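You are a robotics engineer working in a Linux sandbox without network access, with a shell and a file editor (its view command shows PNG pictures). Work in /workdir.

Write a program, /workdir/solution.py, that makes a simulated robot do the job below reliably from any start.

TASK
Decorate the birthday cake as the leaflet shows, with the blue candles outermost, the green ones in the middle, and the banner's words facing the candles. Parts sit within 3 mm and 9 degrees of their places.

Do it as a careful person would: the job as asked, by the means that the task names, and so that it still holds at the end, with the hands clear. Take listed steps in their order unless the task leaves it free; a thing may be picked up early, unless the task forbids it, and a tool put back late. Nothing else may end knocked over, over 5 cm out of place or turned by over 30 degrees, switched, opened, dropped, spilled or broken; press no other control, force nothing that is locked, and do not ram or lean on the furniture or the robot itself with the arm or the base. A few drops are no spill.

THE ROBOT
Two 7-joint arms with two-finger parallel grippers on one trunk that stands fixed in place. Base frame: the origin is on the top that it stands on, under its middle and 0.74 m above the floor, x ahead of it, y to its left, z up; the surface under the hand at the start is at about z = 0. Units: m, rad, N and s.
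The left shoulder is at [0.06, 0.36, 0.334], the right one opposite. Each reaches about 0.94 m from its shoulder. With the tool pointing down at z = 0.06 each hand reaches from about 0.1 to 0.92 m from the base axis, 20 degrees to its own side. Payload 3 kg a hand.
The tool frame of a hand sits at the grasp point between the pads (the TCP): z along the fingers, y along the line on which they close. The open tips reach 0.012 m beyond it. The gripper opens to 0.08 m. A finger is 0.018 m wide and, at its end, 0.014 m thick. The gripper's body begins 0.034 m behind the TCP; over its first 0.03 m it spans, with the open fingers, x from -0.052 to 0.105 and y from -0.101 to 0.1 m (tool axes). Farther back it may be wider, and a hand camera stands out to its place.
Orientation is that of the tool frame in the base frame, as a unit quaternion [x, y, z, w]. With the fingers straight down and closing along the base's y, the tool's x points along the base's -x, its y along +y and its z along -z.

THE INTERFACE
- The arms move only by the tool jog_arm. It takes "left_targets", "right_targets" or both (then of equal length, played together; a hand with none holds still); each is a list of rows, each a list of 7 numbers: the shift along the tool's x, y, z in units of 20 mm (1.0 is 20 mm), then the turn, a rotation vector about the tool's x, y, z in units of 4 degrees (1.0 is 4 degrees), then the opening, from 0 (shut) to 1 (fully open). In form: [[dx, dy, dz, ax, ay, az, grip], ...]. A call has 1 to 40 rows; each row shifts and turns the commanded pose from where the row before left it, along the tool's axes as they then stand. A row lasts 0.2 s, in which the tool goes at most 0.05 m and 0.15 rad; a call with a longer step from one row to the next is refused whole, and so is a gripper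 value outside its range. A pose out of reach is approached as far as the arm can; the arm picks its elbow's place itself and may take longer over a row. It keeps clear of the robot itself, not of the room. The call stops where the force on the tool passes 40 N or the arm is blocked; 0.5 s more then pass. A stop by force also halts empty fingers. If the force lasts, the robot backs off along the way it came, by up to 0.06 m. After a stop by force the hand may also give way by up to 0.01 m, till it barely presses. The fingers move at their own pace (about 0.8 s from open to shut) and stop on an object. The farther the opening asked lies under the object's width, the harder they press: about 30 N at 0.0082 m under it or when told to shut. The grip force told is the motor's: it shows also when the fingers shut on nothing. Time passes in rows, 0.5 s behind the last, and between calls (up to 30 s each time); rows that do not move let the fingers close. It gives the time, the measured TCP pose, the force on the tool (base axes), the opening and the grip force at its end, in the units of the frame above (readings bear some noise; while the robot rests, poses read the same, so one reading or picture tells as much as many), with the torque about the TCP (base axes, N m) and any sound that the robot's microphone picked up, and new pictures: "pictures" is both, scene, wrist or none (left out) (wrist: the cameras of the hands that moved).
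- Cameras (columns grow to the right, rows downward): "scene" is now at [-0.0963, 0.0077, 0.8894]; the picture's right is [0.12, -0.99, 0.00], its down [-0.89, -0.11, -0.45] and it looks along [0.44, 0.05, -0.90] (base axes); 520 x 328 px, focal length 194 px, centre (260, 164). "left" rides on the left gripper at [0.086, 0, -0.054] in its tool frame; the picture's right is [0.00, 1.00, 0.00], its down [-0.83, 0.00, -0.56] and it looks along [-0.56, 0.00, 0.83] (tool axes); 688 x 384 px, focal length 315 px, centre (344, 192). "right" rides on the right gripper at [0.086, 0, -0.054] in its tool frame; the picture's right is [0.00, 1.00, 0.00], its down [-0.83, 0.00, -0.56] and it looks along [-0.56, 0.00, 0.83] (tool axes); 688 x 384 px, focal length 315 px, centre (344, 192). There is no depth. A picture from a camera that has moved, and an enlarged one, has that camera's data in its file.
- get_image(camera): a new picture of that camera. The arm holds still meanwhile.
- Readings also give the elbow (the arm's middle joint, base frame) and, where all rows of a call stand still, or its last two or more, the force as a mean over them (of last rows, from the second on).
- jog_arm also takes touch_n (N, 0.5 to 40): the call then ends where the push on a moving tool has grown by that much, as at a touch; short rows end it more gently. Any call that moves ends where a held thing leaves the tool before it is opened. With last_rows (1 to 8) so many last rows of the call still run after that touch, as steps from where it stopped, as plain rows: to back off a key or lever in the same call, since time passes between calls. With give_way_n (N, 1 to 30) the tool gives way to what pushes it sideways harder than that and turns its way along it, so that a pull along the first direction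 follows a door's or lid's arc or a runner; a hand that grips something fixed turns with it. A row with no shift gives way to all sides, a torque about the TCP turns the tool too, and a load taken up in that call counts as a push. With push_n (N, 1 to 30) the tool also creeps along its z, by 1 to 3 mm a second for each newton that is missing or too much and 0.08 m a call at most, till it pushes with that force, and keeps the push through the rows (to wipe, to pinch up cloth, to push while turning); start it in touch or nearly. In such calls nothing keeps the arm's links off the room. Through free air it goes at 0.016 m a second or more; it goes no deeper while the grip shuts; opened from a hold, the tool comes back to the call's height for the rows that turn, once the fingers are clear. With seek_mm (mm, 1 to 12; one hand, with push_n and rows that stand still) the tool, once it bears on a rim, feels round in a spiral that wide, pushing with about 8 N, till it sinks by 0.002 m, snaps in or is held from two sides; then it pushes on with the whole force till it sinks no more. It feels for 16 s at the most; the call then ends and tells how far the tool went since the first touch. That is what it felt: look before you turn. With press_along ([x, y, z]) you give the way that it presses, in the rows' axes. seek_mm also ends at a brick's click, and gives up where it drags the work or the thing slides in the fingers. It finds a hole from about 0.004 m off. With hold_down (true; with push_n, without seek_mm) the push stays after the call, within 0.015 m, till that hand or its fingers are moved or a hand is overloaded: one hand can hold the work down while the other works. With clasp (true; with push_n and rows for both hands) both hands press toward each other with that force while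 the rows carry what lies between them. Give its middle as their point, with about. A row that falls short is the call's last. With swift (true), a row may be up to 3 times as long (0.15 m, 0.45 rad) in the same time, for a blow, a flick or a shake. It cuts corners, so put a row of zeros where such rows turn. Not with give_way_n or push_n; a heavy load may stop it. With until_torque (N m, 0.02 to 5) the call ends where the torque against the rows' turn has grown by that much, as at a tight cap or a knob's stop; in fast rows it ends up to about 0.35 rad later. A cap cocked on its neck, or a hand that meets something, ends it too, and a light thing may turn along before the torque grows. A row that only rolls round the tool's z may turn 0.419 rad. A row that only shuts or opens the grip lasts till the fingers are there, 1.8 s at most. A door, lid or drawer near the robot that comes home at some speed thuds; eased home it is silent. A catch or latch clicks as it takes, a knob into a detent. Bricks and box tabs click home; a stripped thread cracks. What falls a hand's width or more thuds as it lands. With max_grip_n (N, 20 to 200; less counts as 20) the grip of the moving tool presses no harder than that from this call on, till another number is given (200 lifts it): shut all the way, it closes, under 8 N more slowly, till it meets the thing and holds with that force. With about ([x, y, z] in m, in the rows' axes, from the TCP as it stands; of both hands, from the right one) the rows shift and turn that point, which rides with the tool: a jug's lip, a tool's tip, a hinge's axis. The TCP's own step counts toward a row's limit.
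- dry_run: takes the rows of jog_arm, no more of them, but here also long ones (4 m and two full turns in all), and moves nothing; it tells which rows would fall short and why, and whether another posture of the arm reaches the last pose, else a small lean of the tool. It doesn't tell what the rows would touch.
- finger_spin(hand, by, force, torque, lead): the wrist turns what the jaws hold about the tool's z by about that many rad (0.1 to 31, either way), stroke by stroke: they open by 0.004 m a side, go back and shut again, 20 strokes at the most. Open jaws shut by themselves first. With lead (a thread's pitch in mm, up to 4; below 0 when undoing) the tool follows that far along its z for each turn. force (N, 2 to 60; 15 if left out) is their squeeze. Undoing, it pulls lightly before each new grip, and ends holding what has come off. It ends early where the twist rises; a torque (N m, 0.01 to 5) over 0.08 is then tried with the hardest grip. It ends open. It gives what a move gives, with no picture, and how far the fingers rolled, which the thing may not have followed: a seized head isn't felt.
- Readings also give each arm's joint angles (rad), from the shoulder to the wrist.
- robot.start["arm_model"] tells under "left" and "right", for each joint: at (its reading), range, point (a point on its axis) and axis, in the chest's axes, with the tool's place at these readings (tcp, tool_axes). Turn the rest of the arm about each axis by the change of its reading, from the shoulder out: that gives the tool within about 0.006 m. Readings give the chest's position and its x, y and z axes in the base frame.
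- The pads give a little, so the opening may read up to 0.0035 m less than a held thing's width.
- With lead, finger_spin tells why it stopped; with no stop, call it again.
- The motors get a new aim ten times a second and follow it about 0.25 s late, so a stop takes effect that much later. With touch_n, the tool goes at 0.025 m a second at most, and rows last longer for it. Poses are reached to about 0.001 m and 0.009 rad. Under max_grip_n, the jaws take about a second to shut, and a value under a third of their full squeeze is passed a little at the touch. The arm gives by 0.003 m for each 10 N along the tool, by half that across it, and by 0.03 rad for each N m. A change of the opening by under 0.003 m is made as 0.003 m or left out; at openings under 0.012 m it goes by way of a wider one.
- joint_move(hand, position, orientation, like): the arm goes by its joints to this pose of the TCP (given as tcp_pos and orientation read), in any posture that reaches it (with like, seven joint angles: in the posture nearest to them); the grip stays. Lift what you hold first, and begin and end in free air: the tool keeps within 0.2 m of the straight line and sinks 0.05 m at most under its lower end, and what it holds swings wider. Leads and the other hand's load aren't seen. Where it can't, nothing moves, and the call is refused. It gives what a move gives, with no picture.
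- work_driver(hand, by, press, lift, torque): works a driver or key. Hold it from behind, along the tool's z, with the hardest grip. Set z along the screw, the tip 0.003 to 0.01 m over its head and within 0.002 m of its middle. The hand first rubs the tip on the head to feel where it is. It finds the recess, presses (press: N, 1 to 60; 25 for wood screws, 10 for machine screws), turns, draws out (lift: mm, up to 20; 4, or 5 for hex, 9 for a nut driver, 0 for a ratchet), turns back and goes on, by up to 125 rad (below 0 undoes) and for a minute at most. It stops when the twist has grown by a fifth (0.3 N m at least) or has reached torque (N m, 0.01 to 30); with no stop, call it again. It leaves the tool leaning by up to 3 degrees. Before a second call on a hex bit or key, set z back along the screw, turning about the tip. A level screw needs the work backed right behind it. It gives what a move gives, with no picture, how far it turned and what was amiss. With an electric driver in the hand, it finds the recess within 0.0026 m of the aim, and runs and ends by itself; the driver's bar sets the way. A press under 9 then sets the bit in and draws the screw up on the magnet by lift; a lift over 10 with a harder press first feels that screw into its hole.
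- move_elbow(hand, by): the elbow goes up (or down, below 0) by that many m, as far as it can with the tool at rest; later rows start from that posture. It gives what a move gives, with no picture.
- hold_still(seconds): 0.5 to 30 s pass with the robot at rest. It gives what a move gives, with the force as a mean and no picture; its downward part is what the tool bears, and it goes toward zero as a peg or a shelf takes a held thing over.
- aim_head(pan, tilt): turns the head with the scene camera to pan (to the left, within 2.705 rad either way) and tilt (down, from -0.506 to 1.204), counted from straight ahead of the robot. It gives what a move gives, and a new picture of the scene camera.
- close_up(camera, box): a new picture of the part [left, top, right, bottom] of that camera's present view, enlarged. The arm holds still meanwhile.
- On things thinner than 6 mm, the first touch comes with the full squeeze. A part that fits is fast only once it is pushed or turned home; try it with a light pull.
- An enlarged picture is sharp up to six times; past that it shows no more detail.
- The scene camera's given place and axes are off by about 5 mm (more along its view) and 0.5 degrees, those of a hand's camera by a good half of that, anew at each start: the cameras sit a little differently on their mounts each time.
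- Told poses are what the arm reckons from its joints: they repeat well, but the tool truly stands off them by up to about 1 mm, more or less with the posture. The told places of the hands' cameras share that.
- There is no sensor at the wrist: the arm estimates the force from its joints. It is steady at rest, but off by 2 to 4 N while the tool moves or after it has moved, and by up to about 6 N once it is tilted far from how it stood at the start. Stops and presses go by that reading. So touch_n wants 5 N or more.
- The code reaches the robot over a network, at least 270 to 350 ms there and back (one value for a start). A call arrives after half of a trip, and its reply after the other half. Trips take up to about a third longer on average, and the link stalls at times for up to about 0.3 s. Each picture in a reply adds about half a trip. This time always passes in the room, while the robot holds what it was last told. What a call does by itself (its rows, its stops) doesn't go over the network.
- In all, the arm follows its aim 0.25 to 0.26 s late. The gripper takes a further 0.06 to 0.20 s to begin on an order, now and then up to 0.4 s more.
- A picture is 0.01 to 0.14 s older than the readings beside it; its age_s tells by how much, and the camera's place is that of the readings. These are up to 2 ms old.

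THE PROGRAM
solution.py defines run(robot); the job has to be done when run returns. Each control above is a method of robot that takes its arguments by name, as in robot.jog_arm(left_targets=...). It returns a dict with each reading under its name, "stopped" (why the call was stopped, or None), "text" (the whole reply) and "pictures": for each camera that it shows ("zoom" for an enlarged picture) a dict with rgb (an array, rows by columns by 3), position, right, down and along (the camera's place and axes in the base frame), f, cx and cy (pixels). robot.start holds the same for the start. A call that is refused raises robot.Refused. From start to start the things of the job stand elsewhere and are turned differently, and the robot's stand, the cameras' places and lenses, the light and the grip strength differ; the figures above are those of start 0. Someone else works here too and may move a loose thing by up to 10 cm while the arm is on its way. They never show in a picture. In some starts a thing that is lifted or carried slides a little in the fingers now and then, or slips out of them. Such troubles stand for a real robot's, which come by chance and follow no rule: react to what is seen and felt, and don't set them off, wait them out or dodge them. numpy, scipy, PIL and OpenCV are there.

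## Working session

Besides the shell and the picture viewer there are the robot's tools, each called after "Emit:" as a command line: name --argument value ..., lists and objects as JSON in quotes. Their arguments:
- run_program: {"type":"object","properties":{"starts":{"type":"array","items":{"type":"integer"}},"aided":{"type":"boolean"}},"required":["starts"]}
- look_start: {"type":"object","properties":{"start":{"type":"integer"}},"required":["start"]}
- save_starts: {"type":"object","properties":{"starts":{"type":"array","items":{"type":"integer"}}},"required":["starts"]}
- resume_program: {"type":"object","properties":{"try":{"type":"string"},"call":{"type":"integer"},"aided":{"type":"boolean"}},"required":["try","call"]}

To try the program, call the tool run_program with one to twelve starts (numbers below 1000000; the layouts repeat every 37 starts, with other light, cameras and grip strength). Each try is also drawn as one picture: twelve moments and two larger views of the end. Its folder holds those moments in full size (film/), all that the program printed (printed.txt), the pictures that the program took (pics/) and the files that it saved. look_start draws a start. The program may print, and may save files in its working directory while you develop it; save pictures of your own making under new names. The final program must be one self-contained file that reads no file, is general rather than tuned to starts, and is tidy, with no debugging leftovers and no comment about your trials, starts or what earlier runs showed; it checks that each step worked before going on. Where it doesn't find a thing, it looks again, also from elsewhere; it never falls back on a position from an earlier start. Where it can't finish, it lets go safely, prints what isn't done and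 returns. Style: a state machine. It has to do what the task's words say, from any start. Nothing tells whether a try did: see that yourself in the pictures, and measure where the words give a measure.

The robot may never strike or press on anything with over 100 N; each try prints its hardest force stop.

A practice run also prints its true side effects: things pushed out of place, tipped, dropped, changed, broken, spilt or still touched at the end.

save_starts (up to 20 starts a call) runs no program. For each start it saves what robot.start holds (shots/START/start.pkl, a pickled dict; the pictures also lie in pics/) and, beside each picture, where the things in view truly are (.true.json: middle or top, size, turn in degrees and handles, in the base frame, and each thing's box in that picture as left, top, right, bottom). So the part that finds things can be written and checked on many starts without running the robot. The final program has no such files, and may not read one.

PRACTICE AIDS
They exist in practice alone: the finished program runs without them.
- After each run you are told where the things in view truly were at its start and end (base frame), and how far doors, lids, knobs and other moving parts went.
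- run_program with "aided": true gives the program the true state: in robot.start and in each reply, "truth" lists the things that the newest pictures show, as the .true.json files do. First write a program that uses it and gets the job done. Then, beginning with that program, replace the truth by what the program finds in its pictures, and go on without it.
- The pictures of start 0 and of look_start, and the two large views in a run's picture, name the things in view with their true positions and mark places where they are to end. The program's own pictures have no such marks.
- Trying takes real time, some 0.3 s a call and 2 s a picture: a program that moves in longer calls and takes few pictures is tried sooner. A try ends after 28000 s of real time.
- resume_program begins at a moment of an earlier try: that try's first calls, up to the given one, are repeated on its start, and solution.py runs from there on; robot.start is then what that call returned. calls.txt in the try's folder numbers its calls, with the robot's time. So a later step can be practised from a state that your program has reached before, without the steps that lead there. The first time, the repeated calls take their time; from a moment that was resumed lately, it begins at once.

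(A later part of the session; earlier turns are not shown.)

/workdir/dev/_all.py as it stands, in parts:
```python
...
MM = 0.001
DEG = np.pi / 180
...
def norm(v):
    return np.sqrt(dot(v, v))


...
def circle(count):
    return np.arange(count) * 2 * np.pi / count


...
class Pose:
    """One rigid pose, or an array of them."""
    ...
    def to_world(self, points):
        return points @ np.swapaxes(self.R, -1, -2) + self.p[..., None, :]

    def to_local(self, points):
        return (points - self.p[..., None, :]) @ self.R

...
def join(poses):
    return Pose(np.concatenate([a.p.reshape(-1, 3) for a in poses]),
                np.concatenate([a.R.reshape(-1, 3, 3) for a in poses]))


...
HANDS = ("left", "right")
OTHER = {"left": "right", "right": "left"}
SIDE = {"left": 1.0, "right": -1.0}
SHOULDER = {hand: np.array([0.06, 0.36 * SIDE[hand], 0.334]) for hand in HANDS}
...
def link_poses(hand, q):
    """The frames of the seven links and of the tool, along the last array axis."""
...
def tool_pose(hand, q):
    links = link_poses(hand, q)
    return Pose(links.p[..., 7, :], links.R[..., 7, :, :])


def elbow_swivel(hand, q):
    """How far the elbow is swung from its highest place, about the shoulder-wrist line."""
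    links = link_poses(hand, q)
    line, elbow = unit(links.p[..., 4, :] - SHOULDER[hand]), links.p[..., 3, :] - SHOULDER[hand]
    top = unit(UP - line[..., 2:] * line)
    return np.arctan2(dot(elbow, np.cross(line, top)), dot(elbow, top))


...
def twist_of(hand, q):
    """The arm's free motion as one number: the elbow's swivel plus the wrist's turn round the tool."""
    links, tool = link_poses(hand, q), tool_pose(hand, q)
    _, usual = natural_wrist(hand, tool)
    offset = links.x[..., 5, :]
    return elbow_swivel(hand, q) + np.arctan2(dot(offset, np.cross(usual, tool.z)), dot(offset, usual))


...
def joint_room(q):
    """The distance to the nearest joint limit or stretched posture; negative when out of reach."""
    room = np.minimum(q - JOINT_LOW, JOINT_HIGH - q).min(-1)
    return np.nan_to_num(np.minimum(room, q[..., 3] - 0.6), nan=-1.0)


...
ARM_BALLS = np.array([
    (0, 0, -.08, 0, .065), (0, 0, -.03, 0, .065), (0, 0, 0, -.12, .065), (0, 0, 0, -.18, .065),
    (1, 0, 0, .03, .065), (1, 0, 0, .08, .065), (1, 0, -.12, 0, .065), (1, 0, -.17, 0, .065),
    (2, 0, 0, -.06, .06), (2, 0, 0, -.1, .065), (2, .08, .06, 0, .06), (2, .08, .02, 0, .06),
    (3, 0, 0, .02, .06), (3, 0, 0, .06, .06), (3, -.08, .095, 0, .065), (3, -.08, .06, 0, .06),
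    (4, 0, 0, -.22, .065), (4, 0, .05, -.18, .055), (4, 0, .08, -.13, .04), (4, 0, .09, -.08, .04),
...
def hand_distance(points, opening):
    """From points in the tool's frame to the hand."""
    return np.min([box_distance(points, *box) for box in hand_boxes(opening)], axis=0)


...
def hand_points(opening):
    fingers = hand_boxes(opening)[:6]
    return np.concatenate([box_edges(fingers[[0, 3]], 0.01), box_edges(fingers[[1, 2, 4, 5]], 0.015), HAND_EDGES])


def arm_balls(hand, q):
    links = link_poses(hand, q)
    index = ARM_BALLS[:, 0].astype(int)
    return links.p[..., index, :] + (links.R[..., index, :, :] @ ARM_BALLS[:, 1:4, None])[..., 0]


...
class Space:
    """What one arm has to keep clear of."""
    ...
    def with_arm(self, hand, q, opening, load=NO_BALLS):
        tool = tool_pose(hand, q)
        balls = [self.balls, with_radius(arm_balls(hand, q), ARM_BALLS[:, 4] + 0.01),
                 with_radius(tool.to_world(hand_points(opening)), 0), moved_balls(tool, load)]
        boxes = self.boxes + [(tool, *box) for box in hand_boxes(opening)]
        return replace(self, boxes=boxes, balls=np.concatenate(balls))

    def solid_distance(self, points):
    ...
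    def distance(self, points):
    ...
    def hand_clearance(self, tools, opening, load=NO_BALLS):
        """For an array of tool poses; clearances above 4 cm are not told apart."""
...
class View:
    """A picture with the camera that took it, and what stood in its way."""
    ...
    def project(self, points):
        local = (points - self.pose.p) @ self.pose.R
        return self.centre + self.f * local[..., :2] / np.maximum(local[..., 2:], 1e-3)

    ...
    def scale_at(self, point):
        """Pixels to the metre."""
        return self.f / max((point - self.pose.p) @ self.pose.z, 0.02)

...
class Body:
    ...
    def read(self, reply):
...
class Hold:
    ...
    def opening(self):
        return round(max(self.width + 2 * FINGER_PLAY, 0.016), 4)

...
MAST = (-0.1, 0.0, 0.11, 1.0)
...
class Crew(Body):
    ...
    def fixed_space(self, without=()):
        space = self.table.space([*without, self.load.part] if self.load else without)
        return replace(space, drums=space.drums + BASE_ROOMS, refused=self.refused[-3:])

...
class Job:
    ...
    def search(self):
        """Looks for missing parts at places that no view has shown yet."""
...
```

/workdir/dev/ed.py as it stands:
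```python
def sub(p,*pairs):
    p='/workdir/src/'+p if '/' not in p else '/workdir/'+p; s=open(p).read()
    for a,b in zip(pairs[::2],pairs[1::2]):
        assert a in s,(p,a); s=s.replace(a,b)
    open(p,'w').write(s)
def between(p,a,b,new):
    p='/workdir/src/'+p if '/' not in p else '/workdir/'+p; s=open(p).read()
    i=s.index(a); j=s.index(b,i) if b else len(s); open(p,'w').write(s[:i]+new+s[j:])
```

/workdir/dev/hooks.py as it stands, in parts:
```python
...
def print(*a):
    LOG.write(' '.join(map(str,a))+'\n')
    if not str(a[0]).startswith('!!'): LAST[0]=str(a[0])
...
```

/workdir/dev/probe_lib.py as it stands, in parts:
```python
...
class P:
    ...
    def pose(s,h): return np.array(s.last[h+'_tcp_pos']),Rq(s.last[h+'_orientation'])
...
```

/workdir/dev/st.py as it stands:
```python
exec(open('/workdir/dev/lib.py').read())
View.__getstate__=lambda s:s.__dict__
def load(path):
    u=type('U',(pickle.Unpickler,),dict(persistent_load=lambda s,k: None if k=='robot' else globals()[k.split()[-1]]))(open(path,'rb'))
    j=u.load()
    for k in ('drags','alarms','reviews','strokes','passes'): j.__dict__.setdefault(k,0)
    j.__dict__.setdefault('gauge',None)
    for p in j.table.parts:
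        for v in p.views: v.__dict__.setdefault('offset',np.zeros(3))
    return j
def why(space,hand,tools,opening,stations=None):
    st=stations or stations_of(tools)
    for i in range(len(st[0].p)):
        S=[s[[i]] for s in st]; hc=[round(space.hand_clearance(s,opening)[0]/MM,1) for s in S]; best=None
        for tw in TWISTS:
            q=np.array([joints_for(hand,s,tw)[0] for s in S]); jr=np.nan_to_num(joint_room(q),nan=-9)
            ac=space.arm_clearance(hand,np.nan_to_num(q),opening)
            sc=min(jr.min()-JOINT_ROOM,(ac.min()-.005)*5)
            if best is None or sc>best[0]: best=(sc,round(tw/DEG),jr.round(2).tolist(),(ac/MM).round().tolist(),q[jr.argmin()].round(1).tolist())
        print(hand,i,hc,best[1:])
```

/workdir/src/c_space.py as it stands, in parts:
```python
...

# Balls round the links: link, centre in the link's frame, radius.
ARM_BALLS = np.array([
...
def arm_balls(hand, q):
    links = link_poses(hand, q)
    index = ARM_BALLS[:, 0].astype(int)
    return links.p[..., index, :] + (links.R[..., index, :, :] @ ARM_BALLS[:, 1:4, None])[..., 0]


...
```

```bash
cd /workdir; cat > /tmp/a.py <<'E'
exec(open('/workdir/dev/st.py').read())
for run,st,hand in (('018_start38','0275','left'),('018_start49','0466','left'),('018_start49','0549','left'),('018_start52','0491','left')):
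    j=load(f'/workdir/runs/{run}/states/{st}_trouble.pkl'); c=j.crew; q=c.q[hand]; r=j.reach
    print(run,'q',q,'twist',twist_of(hand,q)/DEG,'swivel',elbow_swivel(hand,q)/DEG)
    print('  planned',r.hand,r.q[1],twist_of(r.hand,r.q[1])/DEG,elbow_swivel(r.hand,r.q[1])/DEG)
    sp=c.fixed_space([j.part]); b=arm_balls(hand,q); d=sp.distance(b)-ARM_BALLS[:,4]
    print('  gaps',(d[14:]/MM).round(),b[14+d[14:].argmin()],'hand',sp.hand_clearance(join([c.tool[hand]]),c.opening[hand]))
    for qq in r.q: b=arm_balls(r.hand,qq); d=sp.distance(b)-ARM_BALLS[:,4]; print('     planned gaps',(d[14:]/MM).round())
    print('  tool',c.tool[hand].p,c.tool[hand].z,c.tool[hand].x)
E
python /tmp/a.py; ls runs/018_start38/film; sed -n '1,3p' runs/018_start38/calls.txt
```

```text
018_start38 q [ 0.393  0.941  0.766  1.759 -0.956  0.419  0.14 ] twist -80.5868328163017 swivel -34.50594652316819
  planned left [ 0.3862  0.9472  0.7903  1.7478 -0.9507  0.4613  0.1359] -80.0000000000005 -35.61091334382503
  gaps [214. 249. 162. 175. 182. 156.  74. 105.  44. 101.  84.  64.] [ 0.3629 -0.1222  0.2488] hand [0.0112]
     planned gaps [247. 263. 197. 206. 205. 186. 103. 140.  80. 148. 122. 106.]
     planned gaps [215. 250. 164. 177. 184. 159.  76. 111.  47. 108.  89.  69.]
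     planned gaps [173. 207. 125. 147. 159. 133.  58.  71.  33.  88.  83.  53.]
     planned gaps [226. 258. 178. 192. 199. 176.  95. 134.  71. 143. 122. 100.]
  tool [ 0.3593 -0.2846  0.0934] [ 0.0266 -0.3929 -0.9192] [-0.0451  0.9181 -0.3937]
018_start49 q [ 0.93   0.775 -0.012  1.646 -0.318  0.621 -1.279] twist -1.6981556396402109 swivel 0.4840347272964915
  planned left [ 0.9543  0.7738 -0.0324  1.6543 -0.2739  0.6276 -1.31  ] -3.399217815814134e-14 1.304502984686741
  gaps [229. 223. 194. 200. 203. 184.  86. 130.  54. 101.  87.  69.] [ 0.4205 -0.1139  0.2679] hand [0.04]
     planned gaps [216. 209. 228. 230. 230. 209. 107. 147.  80. 133. 109.  98.]
     planned gaps [224. 217. 191. 196. 199. 179.  81. 125.  49.  98.  84.  65.]
     planned gaps [216. 231. 155. 166. 174. 162.  78. 111.  45.  83.  84.  57.]
     planned gaps [224. 217. 191. 196. 199. 179.  81. 125.  49.  98.  84.  65.]
  tool [ 0.5006 -0.1915  0.0728] [ 0.224   0.0171 -0.9744] [0.7504 0.6349 0.1837]
018_start49 q [ 0.541  0.913  0.52   1.541 -0.463  0.796 -1.599] twist -41.14885354266833 swivel -23.302944869962573
  planned left [ 0.5495  0.906   0.5085  1.5375 -0.4485  0.7956 -1.6037] -39.999999999999126 -22.661911965411107
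  gaps [264. 298. 202. 205. 203. 183.  86. 121.  58. 117.  97.  79.] [ 0.4303 -0.1314  0.266 ] hand [0.04]
     planned gaps [290. 292. 236. 235. 223. 201. 113. 148.  90. 152. 122. 113.]
     planned gaps [265. 296. 203. 206. 204. 184.  88. 122.  60. 120. 100.  82.]
     planned gaps [230. 267. 169. 174. 178. 154.  75.  94.  43.  98.  90.  63.]
     planned gaps [265. 296. 203. 206. 204. 184.  88. 122.  60. 120. 100.  82.]
  tool [ 0.4518 -0.2265  0.0641] [-0.0501 -0.0632 -0.9967] [ 0.9424  0.3275 -0.0681]
018_start52 q [ 0.283  0.716  0.833  1.517 -0.325  1.887 -3.105] twist -46.519290518898465 swivel -29.58887760064116
  planned right [ 1.0149  0.5707  0.2193  2.0131 -0.8568  1.6415 -0.358 ] 20.000817835394887 6.786108601139574
  gaps [307. 311. 292. 246. 219. 194. 168. 158. 170. 142. 105. 150.] [ 0.4654 -0.1667  0.3832] hand [-0.0083]
     planned gaps [132. 138. 136. 107. 102. 102. 154. 113. 189. 136. 158. 180.]
     planned gaps [137. 141. 142. 113. 107. 107. 158. 116. 182. 107. 118. 151.]
     planned gaps [154. 158. 161. 132. 126. 124. 152. 128. 157. 116.  98. 154.]
     planned gaps [147. 153. 150. 123. 118. 116. 164. 123. 198. 177. 176. 211.]
  tool [ 0.3818 -0.0619  0.2391] [-0.4315  0.5392 -0.7232] [ 0.2247 -0.7122 -0.665 ]
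00_0s.png
01_35s.png
02_92s.png
03_139s.png
04_219s.png
05_312s.png
06_586s.png
07_807s.png
08_996s.png
09_1167s.png
10_1449s.png
11_1690s.png
1 1.6 s jog_arm
2 3.0 s jog_arm
3 4.9 s joint_move
```

```bash
cd /workdir; cat > /tmp/a.py <<'E'
exec(open('/workdir/dev/st.py').read())
for run,st,hand in (('018_start38','0275','left'),('018_start49','0466','left'),('018_start49','0549','left')):
    j=load(f'/workdir/runs/{run}/states/{st}_trouble.pkl'); c=j.crew; q=c.q[hand]; r=j.reach
    sp=c.fixed_space([j.part])
    for qq in (q,r.q[1],r.q[2]):
        L=link_poses(hand,qq); B=ARM_BALLS[16:22].copy(); B[:,2]*=-1
        b=L[4].to_world(B[:,1:4]); print(run,((sp.distance(b)-B[:,4])/MM).round())
    P=np.concatenate([p.corners for p in j.table.parts if p.base is j.table.cake]); L=link_poses(hand,q)[4]; loc=L.to_local(P); k=norm(loc).argmin(); print('   nearest in link4 frame',loc[k]/MM)
E
python /tmp/a.py; python - <<'E'
import cv2
im=cv2.imread('/workdir/runs/018_start38/film/07_807s.png'); print(im.shape)
E
```

```text
018_start38 [162. 123.  99.  79.  13. -12.]
018_start38 [164. 127. 105.  82.  17.  -5.]
018_start38 [125.  87.  71.  33.  -2. -38.]
   nearest in link4 frame [ 31.9371 -89.2997  31.8071]
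018_start49 [194. 147. 105.  55.  20. -17.]
018_start49 [191. 145. 104.  54.  15. -19.]
018_start49 [155. 106.  64.  14.   9. -33.]
   nearest in link4 frame [  24.7682 -108.3124   24.0432]
018_start49 [202. 157. 119.  72.  29.   4.]
018_start49 [203. 159. 120.  74.  31.   7.]
018_start49 [169. 121.  80.  30.   8. -29.]
   nearest in link4 frame [ 58.6636 -97.4542  27.1988]
(400, 640, 3)
```

View /workdir/runs/018_start38/film.png

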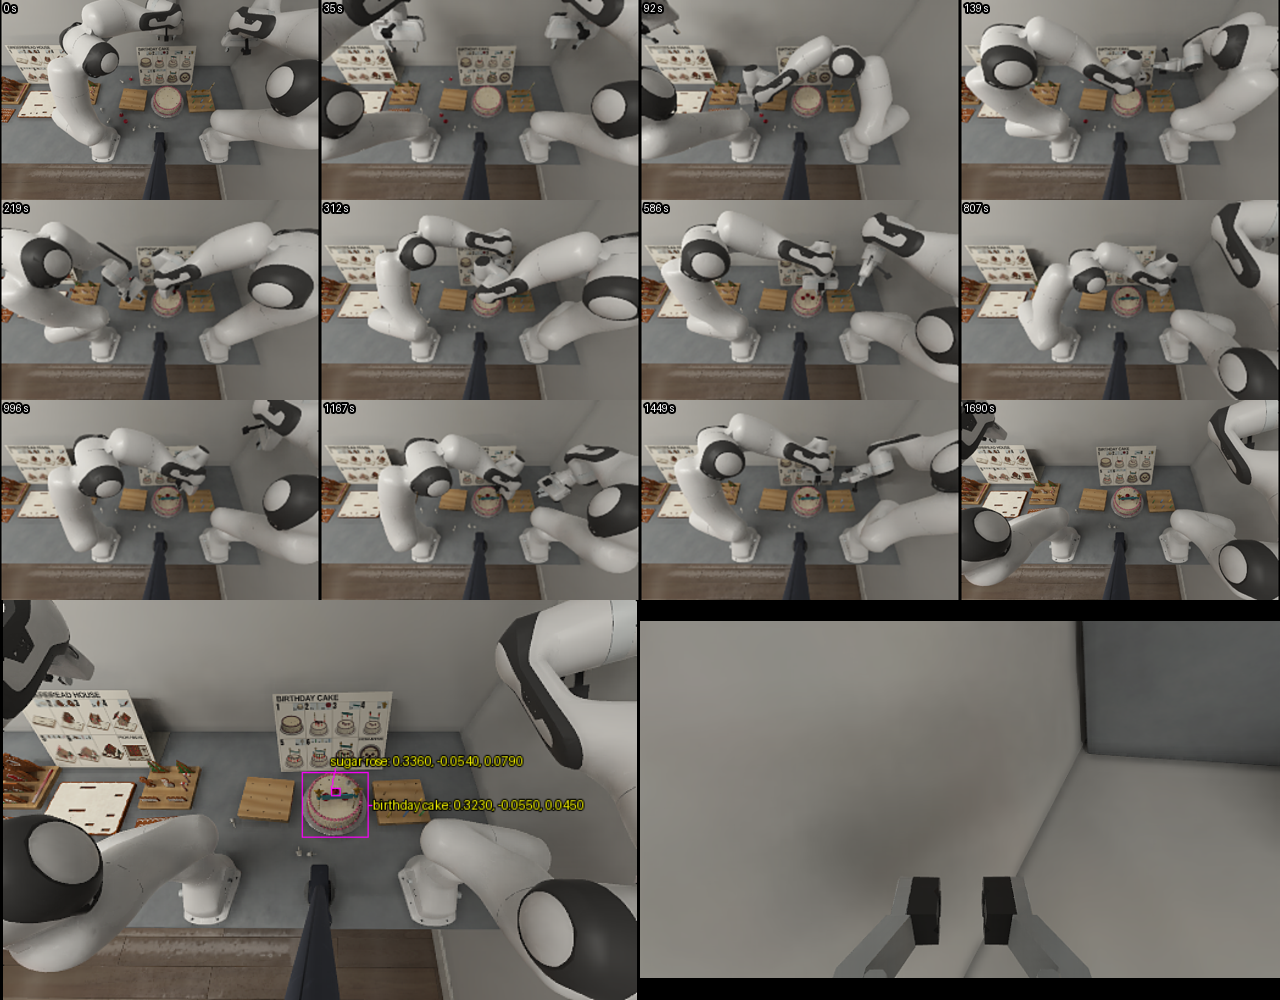

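```bash
cd /workdir; python - <<'E'
exec(open('/workdir/dev/ed.py').read())
sub('c_space.py','''    index = ARM_BALLS[:, 0].astype(int)
    return links.p[..., index, :] + (links.R[..., index, :, :] @ ARM_BALLS[:, 1:4, None])[..., 0]''',
'''    index, mirror = ARM_BALLS[:, 0].astype(int), -SIDE[hand]
    centres = ARM_BALLS[:, 1:4] * np.where(index[:, None] % 2, (1, 1, mirror), (1, mirror, 1))
    return links.p[..., index, :] + (links.R[..., index, :, :] @ centres[..., None])[..., 0]''',
"# Balls round the links: link, centre in the link's frame, radius.","# Balls round the right arm's links: link, centre in the link's frame, radius. The left arm is its mirror image.")
E
cat > /tmp/a.py <<'E'
exec(open('/workdir/dev/st.py').read())
ims=[]
for s in (0,1,2,3):
    S=pickle.load(open(f'/workdir/shots/{s}/start.pkl','rb')); p=S['pictures']['scene']
    v=View(Pose(p['position'],np.stack([p['right'],p['down'],p['along']],-1)),p['f'],(p['cx'],p['cy']),p['rgb'])
    im=cv2.resize(p['rgb'][:,:,::-1],None,fx=1.35,fy=1.35,interpolation=cv2.INTER_CUBIC)
    for hand in HANDS:
        b=arm_balls(hand,np.array(S[hand+'_joint angles']))
        for c,B in zip(b,ARM_BALLS):
            if (c-v.pose.p)@v.pose.z>.1: u=v.project(c)*1.35; cv2.circle(im,(int(u[0]),int(u[1])),int(B[4]*v.scale_at(c)*1.35),[(0,0,255),(0,255,0),(255,0,0),(0,255,255),(255,0,255),(255,255,0)][int(B[0])],1,cv2.LINE_AA)
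    ims.append(im)
cv2.imwrite('/workdir/v/a.png',np.vstack([np.hstack(ims[:2]),np.hstack(ims[2:])]))
E
python /tmp/a.py
```

```text
(no output)
```

View /workdir/v/a.png

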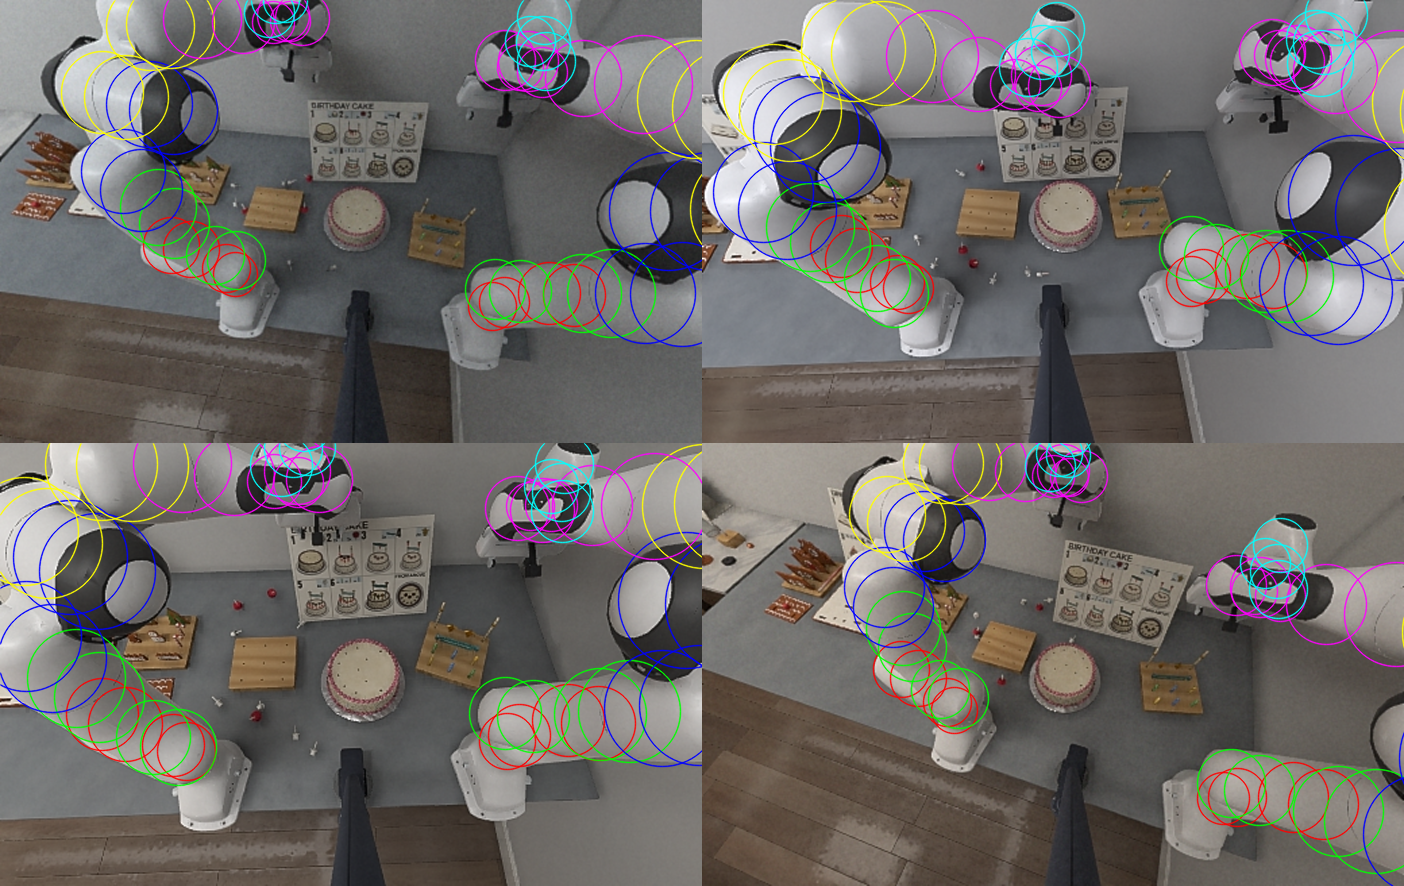

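```bash
cd /workdir; cat > dev/t_ref2.py <<'E'
exec(open('/workdir/dev/st.py').read())
import re,ast
R=[]
for f in sorted(glob.glob('/workdir/runs/01[4-9]*/log.txt')+glob.glob('/workdir/runs/02*/log.txt')):
    L=open(f).read().split('\n'); seen=set()
    for i,l in enumerate(L):
        m=re.match(r'\s*REFUSED joint_move (.*?) (\[.*?\]) from (\{.*\})',l)
        if m:
            g=np.array(ast.literal_eval(m[2])); Q={k:np.array(v) for k,v in ast.literal_eval(m[3]).items()}
            nxt=next((x for x in L[i+1:i+9] if 'move ' in x and 'REF' not in x),'')
            hand=min(Q,key=lambda h:np.abs(Q[h]-g).sum())
            R.append((f.split('/')[3],i,m[1][:22],hand,g,Q))
bare=Space(-9*np.ones(3),9*np.ones(3))
def comps(hand,q,qo):
    balls,radius,tool=arm_balls(hand,q),ARM_BALLS[:,4],tool_pose(hand,q); sp=bare.with_arm(OTHER[hand],qo,.03)
    wrist=(norm(balls[:,:8,None]-balls[:,None,20:])-radius[:8,None]-radius[20:]).min((1,2))
    own=(hand_distance(tool.to_local(balls[:,:20]),.03)-radius[:20])
    sh=SHOULDER[OTHER[hand]][None]
    mast=replace(bare,drums=[MAST])
    return np.stack([np.minimum(sp.solid_distance(tool.to_world(hand_points(.03))).min(-1),(hand_distance(tool.to_local(sp.balls[:,:3]),.03)-sp.balls[:,3]).min(-1)),(sp.distance(balls[:,6:])-radius[6:]).min(-1),wrist,own[:,:12].min(-1),own[:,12:].min(-1),(norm(balls-sh)-radius).min(-1),hand_distance(tool.to_local(sh),.08)[:,0],(mast.distance(balls)-radius).min(-1)],-1)/MM
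print('hand-other links-other wrist own-low own-fore shl shh mast')
last=None
for run,i,why_,hand,g,Q in R:
    if np.abs(Q[hand]-g).max()<.35 or last is None or last[0]!=run or i-last[1]>6:
        c=comps(hand,np.linspace(Q[hand],g,12),Q[OTHER[hand]])
        print(run[2:3]+run[9:],i,why_[9:15],hand[0],f'{np.abs(Q[hand]-g).max():.2f}',c[-1].round().astype(int),c.min(0).round().astype(int)[:2],tool_pose(hand,g).p.round(2))
    last=run,i
E
python dev/t_ref2.py | cut -c1-130 | tail -75
```

```text
842 92 no way l 1.11 [  1 130 209 144  67 537 406 176] [  1 130] [0.25 0.03 0.25]
842 423 no way l 3.02 [185 316 143  20  95 597 691 168] [185 316] [0.27 0.32 0.29]
843 162 no way r 1.48 [ 79 135 307 338  97 568 442 151] [ 79 135] [0.43 0.09 0.22]
843 565 no way l 1.21 [255 235  22 142 112 387 403 146] [254 179] [0.23 0.1  0.1 ]
843 665 no way r 0.90 [207  90 331 323  72 593 946 132] [24 90] [ 0.44 -0.59  0.52]
843 668 no way r 0.22 [166  92 306 277  78 588 920 145] [136  92] [ 0.43 -0.57  0.42]
843 669 no way r 0.11 [150  92 291 251  84 587 906 151] [136  92] [ 0.42 -0.56  0.38]
843 689 no way r 0.81 [-41 -32 260 262  96 289 286 140] [-41 -32] [0.22 0.05 0.11]
843 1041 no way l 2.79 [337 422 329 336  98 575 479 147] [337 323] [ 0.45 -0.05  0.2 ]
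844 560 no way l 1.16 [280 296 125  91 104 446 435  76] [249 210] [0.21 0.23 0.29]
844 837 no way r 0.30 [-29  27 171 150 109 495 460 101] [-43  -6] [ 0.31 -0.19  0.4 ]
844 838 no way r 0.15 [-42  -5 126 139 107 423 398  75] [-42  -5] [ 0.29 -0.15  0.33]
844 840 no way r 0.07 [-43  -6 126 139 107 423 398  75] [-43  -6] [ 0.29 -0.15  0.33]
844 841 no way r 0.04 [-31   0 115 137 106 408 387  70] [-31   0] [ 0.29 -0.15  0.31]
844 843 no way r 0.21 [-72 -31 132 160 112 449 426 109] [-72 -31] [ 0.34 -0.16  0.34]
844 844 no way r 0.10 [-51 -17 118 147 109 419 398  85] [-51 -17] [ 0.31 -0.15  0.32]
844 845 no way r 0.05 [-32  -4 111 141 107 407 387  75] [-32  -4] [ 0.29 -0.15  0.3 ]
847 156 no way l 1.36 [-26 -21 284 327  70 581 525 139] [-44 -21] [0.45 0.03 0.2 ]
847 509 no way l 1.06 [ 22 -98 372 370  95 261 221 141] [ 17 -98] [ 0.38 -0.27  0.26]
847 513 no way l 0.27 [ 33 -62 376 371  95 278 257 140] [ 16 -62] [ 0.4  -0.23  0.21]
847 514 no way l 0.13 [ 20 -44 378 372  96 295 284 140] [ 16 -44] [ 0.42 -0.2   0.2 ]
847 521 no way l 0.33 [ 58 -29 419 360  89 326 247 139] [ 39 -29] [ 0.37 -0.24  0.25]
847 523 no way l 0.15 [ 58 -29 419 360  89 326 247 139] [ 47 -29] [ 0.37 -0.24  0.25]
847 524 no way l 0.07 [ 52 -20 419 358  89 334 245 139] [ 47 -20] [ 0.36 -0.25  0.26]
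847 557 no way l 0.98 [ 82 -57 422 347 106 300 271 132] [ 75 -57] [ 0.4  -0.26  0.35]
847 560 no way l 0.25 [126 -33 417 338  99 308 316 142] [102 -33] [ 0.43 -0.25  0.32]
847 562 no way l 0.13 [126 -33 417 338  99 308 316 142] [116 -33] [ 0.43 -0.25  0.32]
847 564 no way l 0.28 [104 -41 408 340  97 275 288 140] [104 -41] [ 0.41 -0.28  0.29]
847 565 no way l 0.14 [106 -29 411 338  97 291 314 140] [106 -29] [ 0.43 -0.26  0.29]
847 567 no way l 0.07 [106 -29 411 338  97 291 314 140] [106 -29] [ 0.43 -0.26  0.29]
847 780 no way l 0.79 [ 52 -67 372 377 106 279 219 142] [ 52 -67] [ 0.37 -0.25  0.3 ]
847 783 no way l 0.21 [ 65 -42 378 378 103 306 245 142] [ 65 -42] [ 0.38 -0.23  0.29]
847 784 no way l 0.10 [ 66 -27 382 378 102 321 257 143] [ 66 -27] [ 0.39 -0.22  0.29]
847 787 no way l 0.19 [ 73 -30 386 380 105 301 246 140] [ 70 -30] [ 0.38 -0.23  0.27]
847 789 no way l 0.10 [ 73 -30 386 380 105 301 246 140] [ 73 -30] [ 0.38 -0.23  0.27]
847 790 no way l 0.13 [ 56 -33 397 371 105 335 243 141] [ 56 -33] [ 0.37 -0.24  0.34]
847 791 no way l 0.06 [ 76 -23 392 376 104 325 248 141] [ 73 -23] [ 0.38 -0.23  0.31]
847 793 no way l 0.04 [ 76 -23 392 376 104 325 248 141] [ 76 -23] [ 0.38 -0.23  0.31]
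847 794 no way l 0.02 [ 77 -22 390 377 103 323 250 141] [ 77 -22] [ 0.38 -0.23  0.3 ]
849 197 no way r 1.08 [ 90  64 329 357  99 217 211 139] [-23  61] [0.23 0.2  0.19]
851 579 no way r 1.04 [224 200 255 171  88 357 349 142] [224 200] [ 0.24 -0.07  0.23]
851 984 no way l 2.03 [281 237 112 148  93 391 430  57] [279 237] [0.35 0.12 0.23]
852 285 no way r 0.92 [-40  51 218 125 103 619 515 158] [-50  51] [ 0.2  -0.17  0.47]
852 288 no way r 0.22 [-37  67 228 130 103 604 551 147] [-37  67] [ 0.25 -0.19  0.46]
852 290 no way r 0.10 [-37  67 228 130 103 604 551 147] [-37  67] [ 0.25 -0.19  0.46]
852 588 no way l 0.65 [ 53 -64 377 344  84 302 267 142] [ 39 -64] [ 0.35 -0.12  0.27]
852 590 no way l 0.33 [ 53 -65 377 344  84 302 267 142] [ 41 -65] [ 0.35 -0.12  0.27]
852 591 no way l 0.16 [ 49 -40 386 341  85 320 285 141] [ 41 -40] [ 0.37 -0.11  0.27]
852 592 no way l 0.08 [ 44 -28 390 338  87 332 298 140] [ 41 -28] [ 0.38 -0.1   0.27]
852 608 no way l 0.98 [ 65 -50 392 336  89 254 270 126] [ 22 -50] [ 0.41 -0.12  0.33]
852 612 no way l 0.22 [ 65 -50 392 336  89 254 270 126] [ 41 -50] [ 0.41 -0.12  0.33]
852 614 no way l 0.12 [ 65 -50 392 336  89 254 270 126] [ 58 -50] [ 0.41 -0.12  0.33]
852 645 no way l 0.71 [ 29 -55 363 340  93 322 295 142] [ 29 -55] [ 0.41 -0.17  0.26]
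852 649 no way l 0.20 [ 29 -55 363 340  93 322 295 142] [ 29 -55] [ 0.41 -0.17  0.26]
852 650 no way l 0.10 [ 36 -44 367 340  97 338 317 141] [ 36 -44] [ 0.43 -0.17  0.27]
852 885 no way l 0.09 [ 43 -40 408 262  81 420 493 144] [ 43 -40] [0.48 0.01 0.28]
852 887 no way l 0.07 [ 43 -40 408 262  81 420 493 144] [ 43 -40] [0.48 0.01 0.28]
852 889 no way l 0.07 [ 43 -40 408 262  81 420 493 144] [ 43 -40] [0.48 0.01 0.28]
852 891 no way l 0.07 [ 43 -40 408 262  81 420 493 144] [ 43 -40] [0.48 0.01 0.28]
853 344 no way l 1.27 [375 422 177 195 108 575 753 139] [ 40 124] [0.35 0.39 0.54]
853 464 no way r 2.85 [430 404 298 320 109 593 575 142] [428 404] [ 0.51 -0.05  0.27]
853 529 no way r 1.45 [387 492 181 135  87 591 583 184] [387 484] [ 0.37 -0.16  0.26]
853 734 no way l 1.44 [312 323  -1  69 110 584 828 139] [278 236] [0.22 0.53 0.12]
853 740 no way l 0.24 [313 323  -1  69 110 584 828 139] [293 308] [0.22 0.53 0.12]
853 743 no way l 0.24 [677 555  -1  69 110 584 828 139] [652 552] [0.22 0.53 0.12]
853 745 no way l 0.19 [677 555  -1  69 110 584 828 139] [662 550] [0.22 0.53 0.12]
853 747 no way l 0.17 [677 555  -1  69 110 584 828 139] [670 549] [0.22 0.53 0.12]
853 748 no way l 0.09 [673 552   2  68 111 584 824 139] [670 549] [0.22 0.53 0.11]
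853 750 no way l 0.17 [676 556  -1  69 110 584 828 139] [668 550] [0.22 0.53 0.12]
853 751 no way l 0.09 [671 553   2  68 111 584 824 139] [668 550] [0.22 0.53 0.11]
853 753 no way l 0.11 [671 553   2  68 111 584 824 139] [670 548] [0.22 0.53 0.11]
853 755 no way l 0.12 [671 553   2  68 111 584 824 139] [671 548] [0.22 0.53 0.11]
853 762 no way l 0.30 [677 554  -1  69 110 584 828 139] [677 538] [0.22 0.53 0.12]
853 764 no way l 0.20 [677 554  -1  69 110 584 828 139] [677 542] [0.22 0.53 0.12]
853 784 no way r 2.04 [514 531 309 245  32 579 639 162] [490 507] [ 0.5  -0.17  0.31]
```

```bash
cd /workdir; sed -i "s#runs/01\[4-9\]\*#runs/01[0-9]*#" dev/t_ref2.py; python dev/t_ref2.py | awk 'NR==1 || $1 !~ /^8[345][0-9]/' | python -c "
import sys,re
for l in sys.stdin:
    m=re.search(r'\[([-\d ]+)\] \[([-\d ]+)\]',l)
    if not m: print(l.strip()); continue
    a=list(map(int,m[1].split())); b=list(map(int,m[2].split())); dq=float(l.split('[')[0].split()[-1])
    if min(b)>-15 and dq<1.0: print(l.strip())
" | head -70
```

```text
hand-other links-other wrist own-low own-fore shl shh mast
32 244 no way r 0.29 [420 445 170 167  78 576 728 105] [297 360] [ 0.31 -0.45  0.53]
34 263 no way l 0.24 [ 57 137 103 200  98 279 266 -68] [42 95] [ 0.14 -0.08  0.17]
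35 134 no way l 0.05 [ 74 -14 390 347  94 127 208  15] [ 74 -14] [ 0.3  -0.28  0.18]
35 142 no way l 0.25 [ 66 -10 388 350  89 135 200  49] [ 66 -10] [ 0.3  -0.29  0.18]
35 143 no way l 0.12 [ 72 -10 389 349  91 133 207  36] [ 72 -10] [ 0.3  -0.28  0.18]
35 145 no way l 0.08 [ 72 -10 389 349  91 133 207  36] [ 72 -10] [ 0.3  -0.28  0.18]
35 148 no way l 0.11 [ 66 -10 388 350  89 135 200  49] [ 66 -10] [ 0.3  -0.29  0.18]
35 149 no way l 0.06 [ 69 -10 389 350  90 134 203  43] [ 69 -10] [ 0.3  -0.28  0.18]
35 150 no way l 0.03 [ 70 -10 389 349  90 134 205  40] [ 70 -10] [ 0.3  -0.28  0.18]
35 158 no way l 0.11 [ 64 -11 387 351  89 134 198  48] [ 64 -11] [ 0.3  -0.29  0.18]
35 159 no way l 0.06 [ 68 -11 389 350  90 133 202  43] [ 68 -11] [ 0.3  -0.28  0.18]
35 160 no way l 0.03 [ 70 -10 389 349  90 133 204  40] [ 70 -10] [ 0.3  -0.28  0.18]
35 163 no way l 0.03 [ 68 -11 389 350  90 133 202  43] [ 68 -11] [ 0.3  -0.28  0.18]
35 164 no way l 0.01 [ 69 -10 389 350  90 134 203  42] [ 69 -10] [ 0.3  -0.28  0.18]
36 514 no way r 0.30 [133  79 289 251 110 595 896 125] [133  79] [ 0.4  -0.57  0.4 ]
36 516 no way r 0.15 [134  79 289 251 110 595 896 125] [134  79] [ 0.4  -0.57  0.4 ]
36 526 no way r 0.98 [108  67 329 223  86 599 868 196] [108  62] [ 0.36 -0.45  0.14]
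36 528 no way r 0.25 [156  72 344 280  91 587 915 179] [156  72] [ 0.42 -0.54  0.4 ]
36 530 no way r 0.12 [156  72 344 280  91 587 915 179] [156  72] [ 0.42 -0.54  0.4 ]
36 542 no way r 0.34 [126  73 267 228  97 598 892 145] [126  73] [ 0.39 -0.56  0.34]
36 544 no way r 0.17 [126  73 267 228  97 598 892 145] [126  73] [ 0.39 -0.56  0.34]
718 359 no way l 0.78 [716 531 273 236 109 578 867 161] [716 522] [0.36 0.54 0.15]
72 407 no way r 0.65 [365 478 288 226  49 575 641 150] [365 425] [ 0.41 -0.18  0.22]
74 218 no way l 0.90 [ 57 137 200 174  99 585 575 140] [ 27 134] [0.3  0.25 0.19]
```

```bash
cd /workdir; sed -n '663,672p' runs/018_start43/log.txt | cut -c1-260; cat > /tmp/a.py <<'E'
src=open('/workdir/dev/t_ref2.py').read().split("print('hand-other")[0]; exec(src)
for run,i,w,hand,g,Q in R:
    if (run[2:3]+run[9:],i) in (('843',668),('843',669),('36',516),('36',544),('32',244),('718',359),('72',407),('74',218),('843',162),('842',92),('844',560),('851',579),('853',344),('853',529),('843',565)):
        for h in HANDS:
            p=tool_pose(h,np.linspace(Q[h],g,15)).p; ch=np.linspace(p[0],p[-1],15)
            print(run,i,h,np.abs(Q[h]-g).max().round(2),comps(h,g[None],Q[OTHER[h]])[0].round(),'dev',norm(p-ch).max().round(2),'sink',(p[[0,-1],2].min()-p[:,2].min()).round(3), joint_room(g).round(2),p[-1].round(2))
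E
python /tmp/a.py
```

```text
== plan call=499 t=1005 real=2551 cpu=292 pics=212 seat=the white candle holder at (-18.4, -68.6) mm
== approach call=499 t=1005 real=2557 cpu=296 pics=212 seat=the white candle holder at (-18.4, -68.6) mm
  reach left w=14 lean=66 cost=9.7 at=[ 100.6 -148.1   20.2] z=[-0.06, -0.17, -0.98]
    REFUSED joint_move it found no way there; nothing moved [-0.639, -0.45, -0.002, 2.114, 0.238, 1.318, -1.379] from {'left': [1.173, 0.642, 0.035, 1.604, -0.033, 0.887, 0.735], 'right': [-0.281, -0.288, -0.431, 2.749, 0.592, 1.353, -2.274]}
    [500] move right [ 404.4 -536.8  343.4] dq=0.02 open=15.9 
    REFUSED joint_move it found no way there; nothing moved [-0.639, -0.45, -0.002, 2.114, 0.238, 1.318, -1.379] from {'left': [1.173, 0.642, 0.035, 1.602, -0.033, 0.887, 0.735], 'right': [-0.475, -0.368, -0.206, 2.431, 0.417, 1.339, -1.827]}
    REFUSED joint_move it found no way there; nothing moved [-0.557, -0.409, -0.104, 2.273, 0.328, 1.328, -1.603] from {'left': [1.173, 0.642, 0.035, 1.602, -0.033, 0.887, 0.735], 'right': [-0.475, -0.368, -0.206, 2.431, 0.417, 1.339, -1.827]}
    REFUSED joint_move it found no way there; nothing moved [-0.516, -0.388, -0.155, 2.352, 0.372, 1.334, -1.715] from {'left': [1.173, 0.642, 0.035, 1.602, -0.033, 0.887, 0.735], 'right': [-0.475, -0.368, -0.206, 2.431, 0.417, 1.339, -1.827]}
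    [501] move right [ 400.7 -434.8  291.2] dq=0.01 open=15.9 
    REFUSED joint_move it found no way there; nothing moved [-0.495, -0.418, 0.0, 1.926, 0.011, 1.673, -1.049] from {'left': [1.173, 0.642, 0.035, 1.602, -0.033, 0.887, 0.735], 'right': [-0.34, -0.389, -0.016, 2.56, 0.284, 1.278, -1.756]}
013_start2 244 left 1.85 [480. 416. 170. 167.  78. 576. 728. 105.] dev 0.09 sink 0.0 0.32 [0.31 0.45 0.53]
013_start2 244 right 0.29 [420. 445. 170. 167.  78. 576. 728. 105.] dev 0.01 sink 0.0 0.32 [ 0.31 -0.45  0.53]
013_start6 516 left 1.87 [745. 375. 289. 251. 110. 595. 896. 125.] dev 0.25 sink 0.0 0.68 [0.4  0.57 0.4 ]
013_start6 516 right 0.15 [134.  79. 289. 251. 110. 595. 896. 125.] dev 0.0 sink 0.0 0.68 [ 0.4  -0.57  0.4 ]
013_start6 544 left 1.93 [738. 404. 267. 228.  97. 598. 892. 145.] dev 0.24 sink 0.0 0.66 [0.39 0.56 0.34]
013_start6 544 right 0.17 [126.  73. 267. 228.  97. 598. 892. 145.] dev 0.0 sink 0.0 0.66 [ 0.39 -0.56  0.34]
017_start18 359 left 0.78 [716. 531. 273. 236. 109. 578. 867. 161.] dev 0.04 sink 0.0 0.62 [0.36 0.54 0.15]
017_start18 359 right 3.43 [718. 515. 273. 236. 109. 578. 867. 161.] dev 0.01 sink 0.0 0.62 [ 0.36 -0.54  0.15]
017_start2 407 left 2.44 [337. 471. 288. 226.  49. 575. 641. 150.] dev 0.07 sink 0.005 0.67 [0.41 0.18 0.22]
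017_start2 407 right 0.65 [365. 478. 288. 226.  49. 575. 641. 150.] dev 0.01 sink 0.0 0.67 [ 0.41 -0.18  0.22]
017_start4 218 left 0.9 [ 57. 137. 200. 174.  99. 585. 575. 140.] dev 0.03 sink 0.015 0.4 [0.3  0.25 0.19]
017_start4 218 right 4.54 [273. 311. 200. 174.  99. 585. 575. 140.] dev 0.04 sink 0.004 0.4 [ 0.3  -0.25  0.19]
018_start42 92 left 1.11 [  1. 130. 209. 144.  67. 537. 406. 176.] dev 0.14 sink 0.01 0.58 [0.25 0.03 0.25]
018_start42 92 right 2.05 [263. 385. 209. 144.  67. 537. 406. 176.] dev 0.06 sink 0.0 0.58 [ 0.25 -0.03  0.25]
018_start43 162 left 2.95 [342. 443. 307. 338.  97. 568. 442. 151.] dev 0.09 sink 0.001 0.45 [ 0.43 -0.09  0.22]
018_start43 162 right 1.48 [ 79. 135. 307. 338.  97. 568. 442. 151.] dev 0.1 sink 0.05 0.45 [0.43 0.09 0.22]
018_start43 565 left 1.21 [255. 235.  22. 142. 112. 387. 403. 146.] dev 0.05 sink 0.0 0.23 [0.23 0.1  0.1 ]
018_start43 565 right 2.61 [ 31. -20.  22. 142. 112. 387. 403. 146.] dev 0.18 sink 0.02 0.23 [ 0.23 -0.1   0.1 ]
018_start43 668 left 2.34 [767. 471. 306. 277.  78. 588. 920. 145.] dev 0.25 sink 0.0 0.76 [0.43 0.57 0.42]
018_start43 668 right 0.22 [166.  92. 306. 277.  78. 588. 920. 145.] dev 0.0 sink 0.0 0.76 [ 0.43 -0.57  0.42]
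018_start43 669 left 2.45 [752. 480. 291. 251.  84. 587. 906. 151.] dev 0.24 sink 0.0 0.68 [0.42 0.56 0.38]
018_start43 669 right 0.11 [150.  92. 291. 251.  84. 587. 906. 151.] dev 0.0 sink 0.0 0.68 [ 0.42 -0.56  0.38]
018_start44 560 left 1.16 [280. 296. 125.  91. 104. 446. 435.  76.] dev 0.04 sink 0.0 0.18 [0.21 0.23 0.29]
018_start44 560 right 1.53 [117. 150. 125.  91. 104. 446. 435.  76.] dev 0.08 sink 0.0 0.18 [ 0.21 -0.23  0.29]
018_start51 579 left 3.04 [198. 211. 255. 171.  88. 357. 349. 142.] dev 0.06 sink 0.0 0.71 [0.24 0.07 0.23]
018_start51 579 right 1.04 [224. 200. 255. 171.  88. 357. 349. 142.] dev 0.12 sink 0.0 0.71 [ 0.24 -0.07  0.23]
018_start53 344 left 1.27 [375. 422. 177. 195. 108. 575. 753. 139.] dev 0.06 sink 0.0 0.31 [0.35 0.39 0.54]
018_start53 344 right 1.56 [336. 306. 177. 195. 108. 575. 753. 139.] dev 0.04 sink 0.0 0.31 [ 0.35 -0.39  0.54]
018_start53 529 left 3.54 [442. 480. 181. 135.  87. 591. 583. 184.] dev 0.03 sink 0.0 0.41 [0.37 0.16 0.26]
018_start53 529 right 1.45 [387. 492. 181. 135.  87. 591. 583. 184.] dev 0.04 sink 0.0 0.41 [ 0.37 -0.16  0.26]
```

```bash
cd /workdir; grep -n "^== \|reach \|TROUBLE\|^the \|^no " runs/018_start41/log.txt | awk -F: '$1>500' | sed 's/real=.*seat=the//' | cut -c1-120 | sed -n 1,75p
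```

```text
501:== approach call=405 t=794  white candle holder at (-68.6, -18.4) mm
502:  reach left w=24 lean=113 cost=1.5 at=[208.9 -47.   17.4] z=[0.01, 0.1, -0.99]
515:== drag call=417 t=825  white candle holder at (-68.6, -18.4) mm
520:== choose call=422 t=834  white candle holder at (-68.6, -18.4) mm
521:== plan call=422 t=834  white candle holder at (-68.6, -18.4) mm
522:== approach call=422 t=834  white candle holder at (-68.6, -18.4) mm
523:  reach right w=24 lean=150 cost=1.6 at=[90.5 19.1 17.1] z=[-0.62, -0.09, -0.78]
534:== drag call=433 t=864  white candle holder at (-68.6, -18.4) mm
539:== choose call=438 t=875  white candle holder at (-68.6, -18.4) mm
540:== plan call=438 t=875  white candle holder at (-68.6, -18.4) mm
541:== approach call=438 t=875  white candle holder at (-68.6, -18.4) mm
542:  reach left w=36 lean=120 cost=1.1 at=[507.2 113.7  15.2] z=[-0.14, -0.05, -0.99]
552:== drag call=446 t=901  white candle holder at (-68.6, -18.4) mm
557:== choose call=451 t=912  white candle holder at (-68.6, -18.4) mm
558:== plan call=451 t=912  white candle holder at (-68.6, -18.4) mm
559:== approach call=451 t=912  white candle holder at (-68.6, -18.4) mm
560:  reach left w=36 lean=114 cost=2.2 at=[336.1 -78.4  18.5] z=[0.03, 0.16, -0.99]
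568:the candle holder is no longer there
569:!! TROUBLE
570:== recover call=457 t=932  white candle holder at (-68.6, -18.4) mm
571:== choose call=457 t=932  white candle holder at (-68.6, -18.4) mm
572:== search call=457 t=932  white candle holder at (-68.6, -18.4) mm
574:== choose call=459 t=943  white candle holder at (-68.6, -18.4) mm
575:== search call=459 t=943  white candle holder at (-68.6, -18.4) mm
578:== choose call=462 t=948  white candle holder at (-68.6, -18.4) mm
579:== plan call=462 t=948  white candle holder at (-68.6, -18.4) mm
580:== approach call=462 t=948  white candle holder at (-68.6, -18.4) mm
581:  reach left w=24 lean=102 cost=0.9 at=[426.8 -88.5  16.1] z=[-0.12, -0.01, -0.99]
591:== drag call=470 t=970  white candle holder at (-68.6, -18.4) mm
596:== choose call=475 t=980  white candle holder at (-68.6, -18.4) mm
597:== plan call=475 t=980  white candle holder at (-68.6, -18.4) mm
598:== approach call=475 t=980  white candle holder at (-68.6, -18.4) mm
599:  reach right w=50 lean=111 cost=1.3 at=[280.  211.2  19.2] z=[-0.1, 0.05, -0.99]
610:== drag call=485 t=1010  white candle holder at (-68.6, -18.4) mm
615:== choose call=490 t=1020  white candle holder at (-68.6, -18.4) mm
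616:== plan call=490 t=1020  white candle holder at (-68.6, -18.4) mm
617:== approach call=490 t=1020  white candle holder at (-68.6, -18.4) mm
618:  reach left w=36 lean=130 cost=1.2 at=[177.3 -42.9  18.4] z=[-0.3, 0.14, -0.94]
630:== drag call=502 t=1051  white candle holder at (-68.6, -18.4) mm
635:== choose call=507 t=1060  white candle holder at (-68.6, -18.4) mm
636:== plan call=507 t=1060  white candle holder at (-68.6, -18.4) mm
637:== approach call=507 t=1060  white candle holder at (-68.6, -18.4) mm
638:  reach right w=36 lean=88 cost=1.5 at=[177.7  40.8  18.8] z=[-0.13, -0.12, -0.98]
647:== plan call=514 t=1080  white candle holder at (-68.6, -18.4) mm
648:== approach call=514 t=1080  white candle holder at (-68.6, -18.4) mm
649:  reach right w=36 lean=113 cost=1.0 at=[178.   39.6  19.2] z=[-0.04, -0.12, -0.99]
658:== drag call=522 t=1103  white candle holder at (-68.6, -18.4) mm
663:== choose call=527 t=1112  white candle holder at (-68.6, -18.4) mm
664:== plan call=527 t=1112  white candle holder at (-68.6, -18.4) mm
665:== approach call=527 t=1112  white candle holder at (-68.6, -18.4) mm
666:  reach right w=50 lean=94 cost=1.2 at=[532.  103.6  16.7] z=[0.28, -0.01, -0.96]
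674:== drag call=535 t=1136  white candle holder at (-68.6, -18.4) mm
679:== choose call=540 t=1146  white candle holder at (-68.6, -18.4) mm
680:== plan call=540 t=1146  white candle holder at (-68.6, -18.4) mm
681:== approach call=540 t=1146  white candle holder at (-68.6, -18.4) mm
682:  reach right w=24 lean=102 cost=1.7 at=[ 395.5 -364.4   18.1] z=[-0.58, -0.05, -0.81]
691:== drag call=549 t=1174  white candle holder at (-68.6, -18.4) mm
696:== choose call=554 t=1184  white candle holder at (-68.6, -18.4) mm
697:== plan call=554 t=1184  white candle holder at (-68.6, -18.4) mm
698:== approach call=554 t=1184  white candle holder at (-68.6, -18.4) mm
699:  reach right w=24 lean=111 cost=1.0 at=[ 443.3 -120.2   18. ] z=[-0.29, -0.07, -0.95]
703:== plan call=558 t=1197  white candle holder at (-68.6, -18.4) mm
704:== approach call=558 t=1197  white candle holder at (-68.6, -18.4) mm
705:  reach right w=24 lean=101 cost=0.7 at=[ 445.8 -118.7   18.9] z=[-0.1, -0.18, -0.98]
713:== drag call=566 t=1214  white candle holder at (-68.6, -18.4) mm
718:== choose call=571 t=1224  white candle holder at (-68.6, -18.4) mm
719:== plan call=571 t=1224  white candle holder at (-68.6, -18.4) mm
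720:== approach call=571 t=1224  white candle holder at (-68.6, -18.4) mm
721:  reach right w=24 lean=117 cost=1.3 at=[237.5 212.5  19. ] z=[-0.16, 0.13, -0.98]
731:== drag call=580 t=1248  white candle holder at (-68.6, -18.4) mm
736:== choose call=585 t=1258  white candle holder at (-68.6, -18.4) mm
737:== plan call=585 t=1258  white candle holder at (-68.6, -18.4) mm
738:== approach call=585 t=1258  white candle holder at (-68.6, -18.4) mm
739:  reach right w=24 lean=106 cost=1.4 at=[200.2 -18.9  15.7] z=[0.07, -0.11, -0.99]
749:== drag call=594 t=1284  white candle holder at (-68.6, -18.4) mm
```

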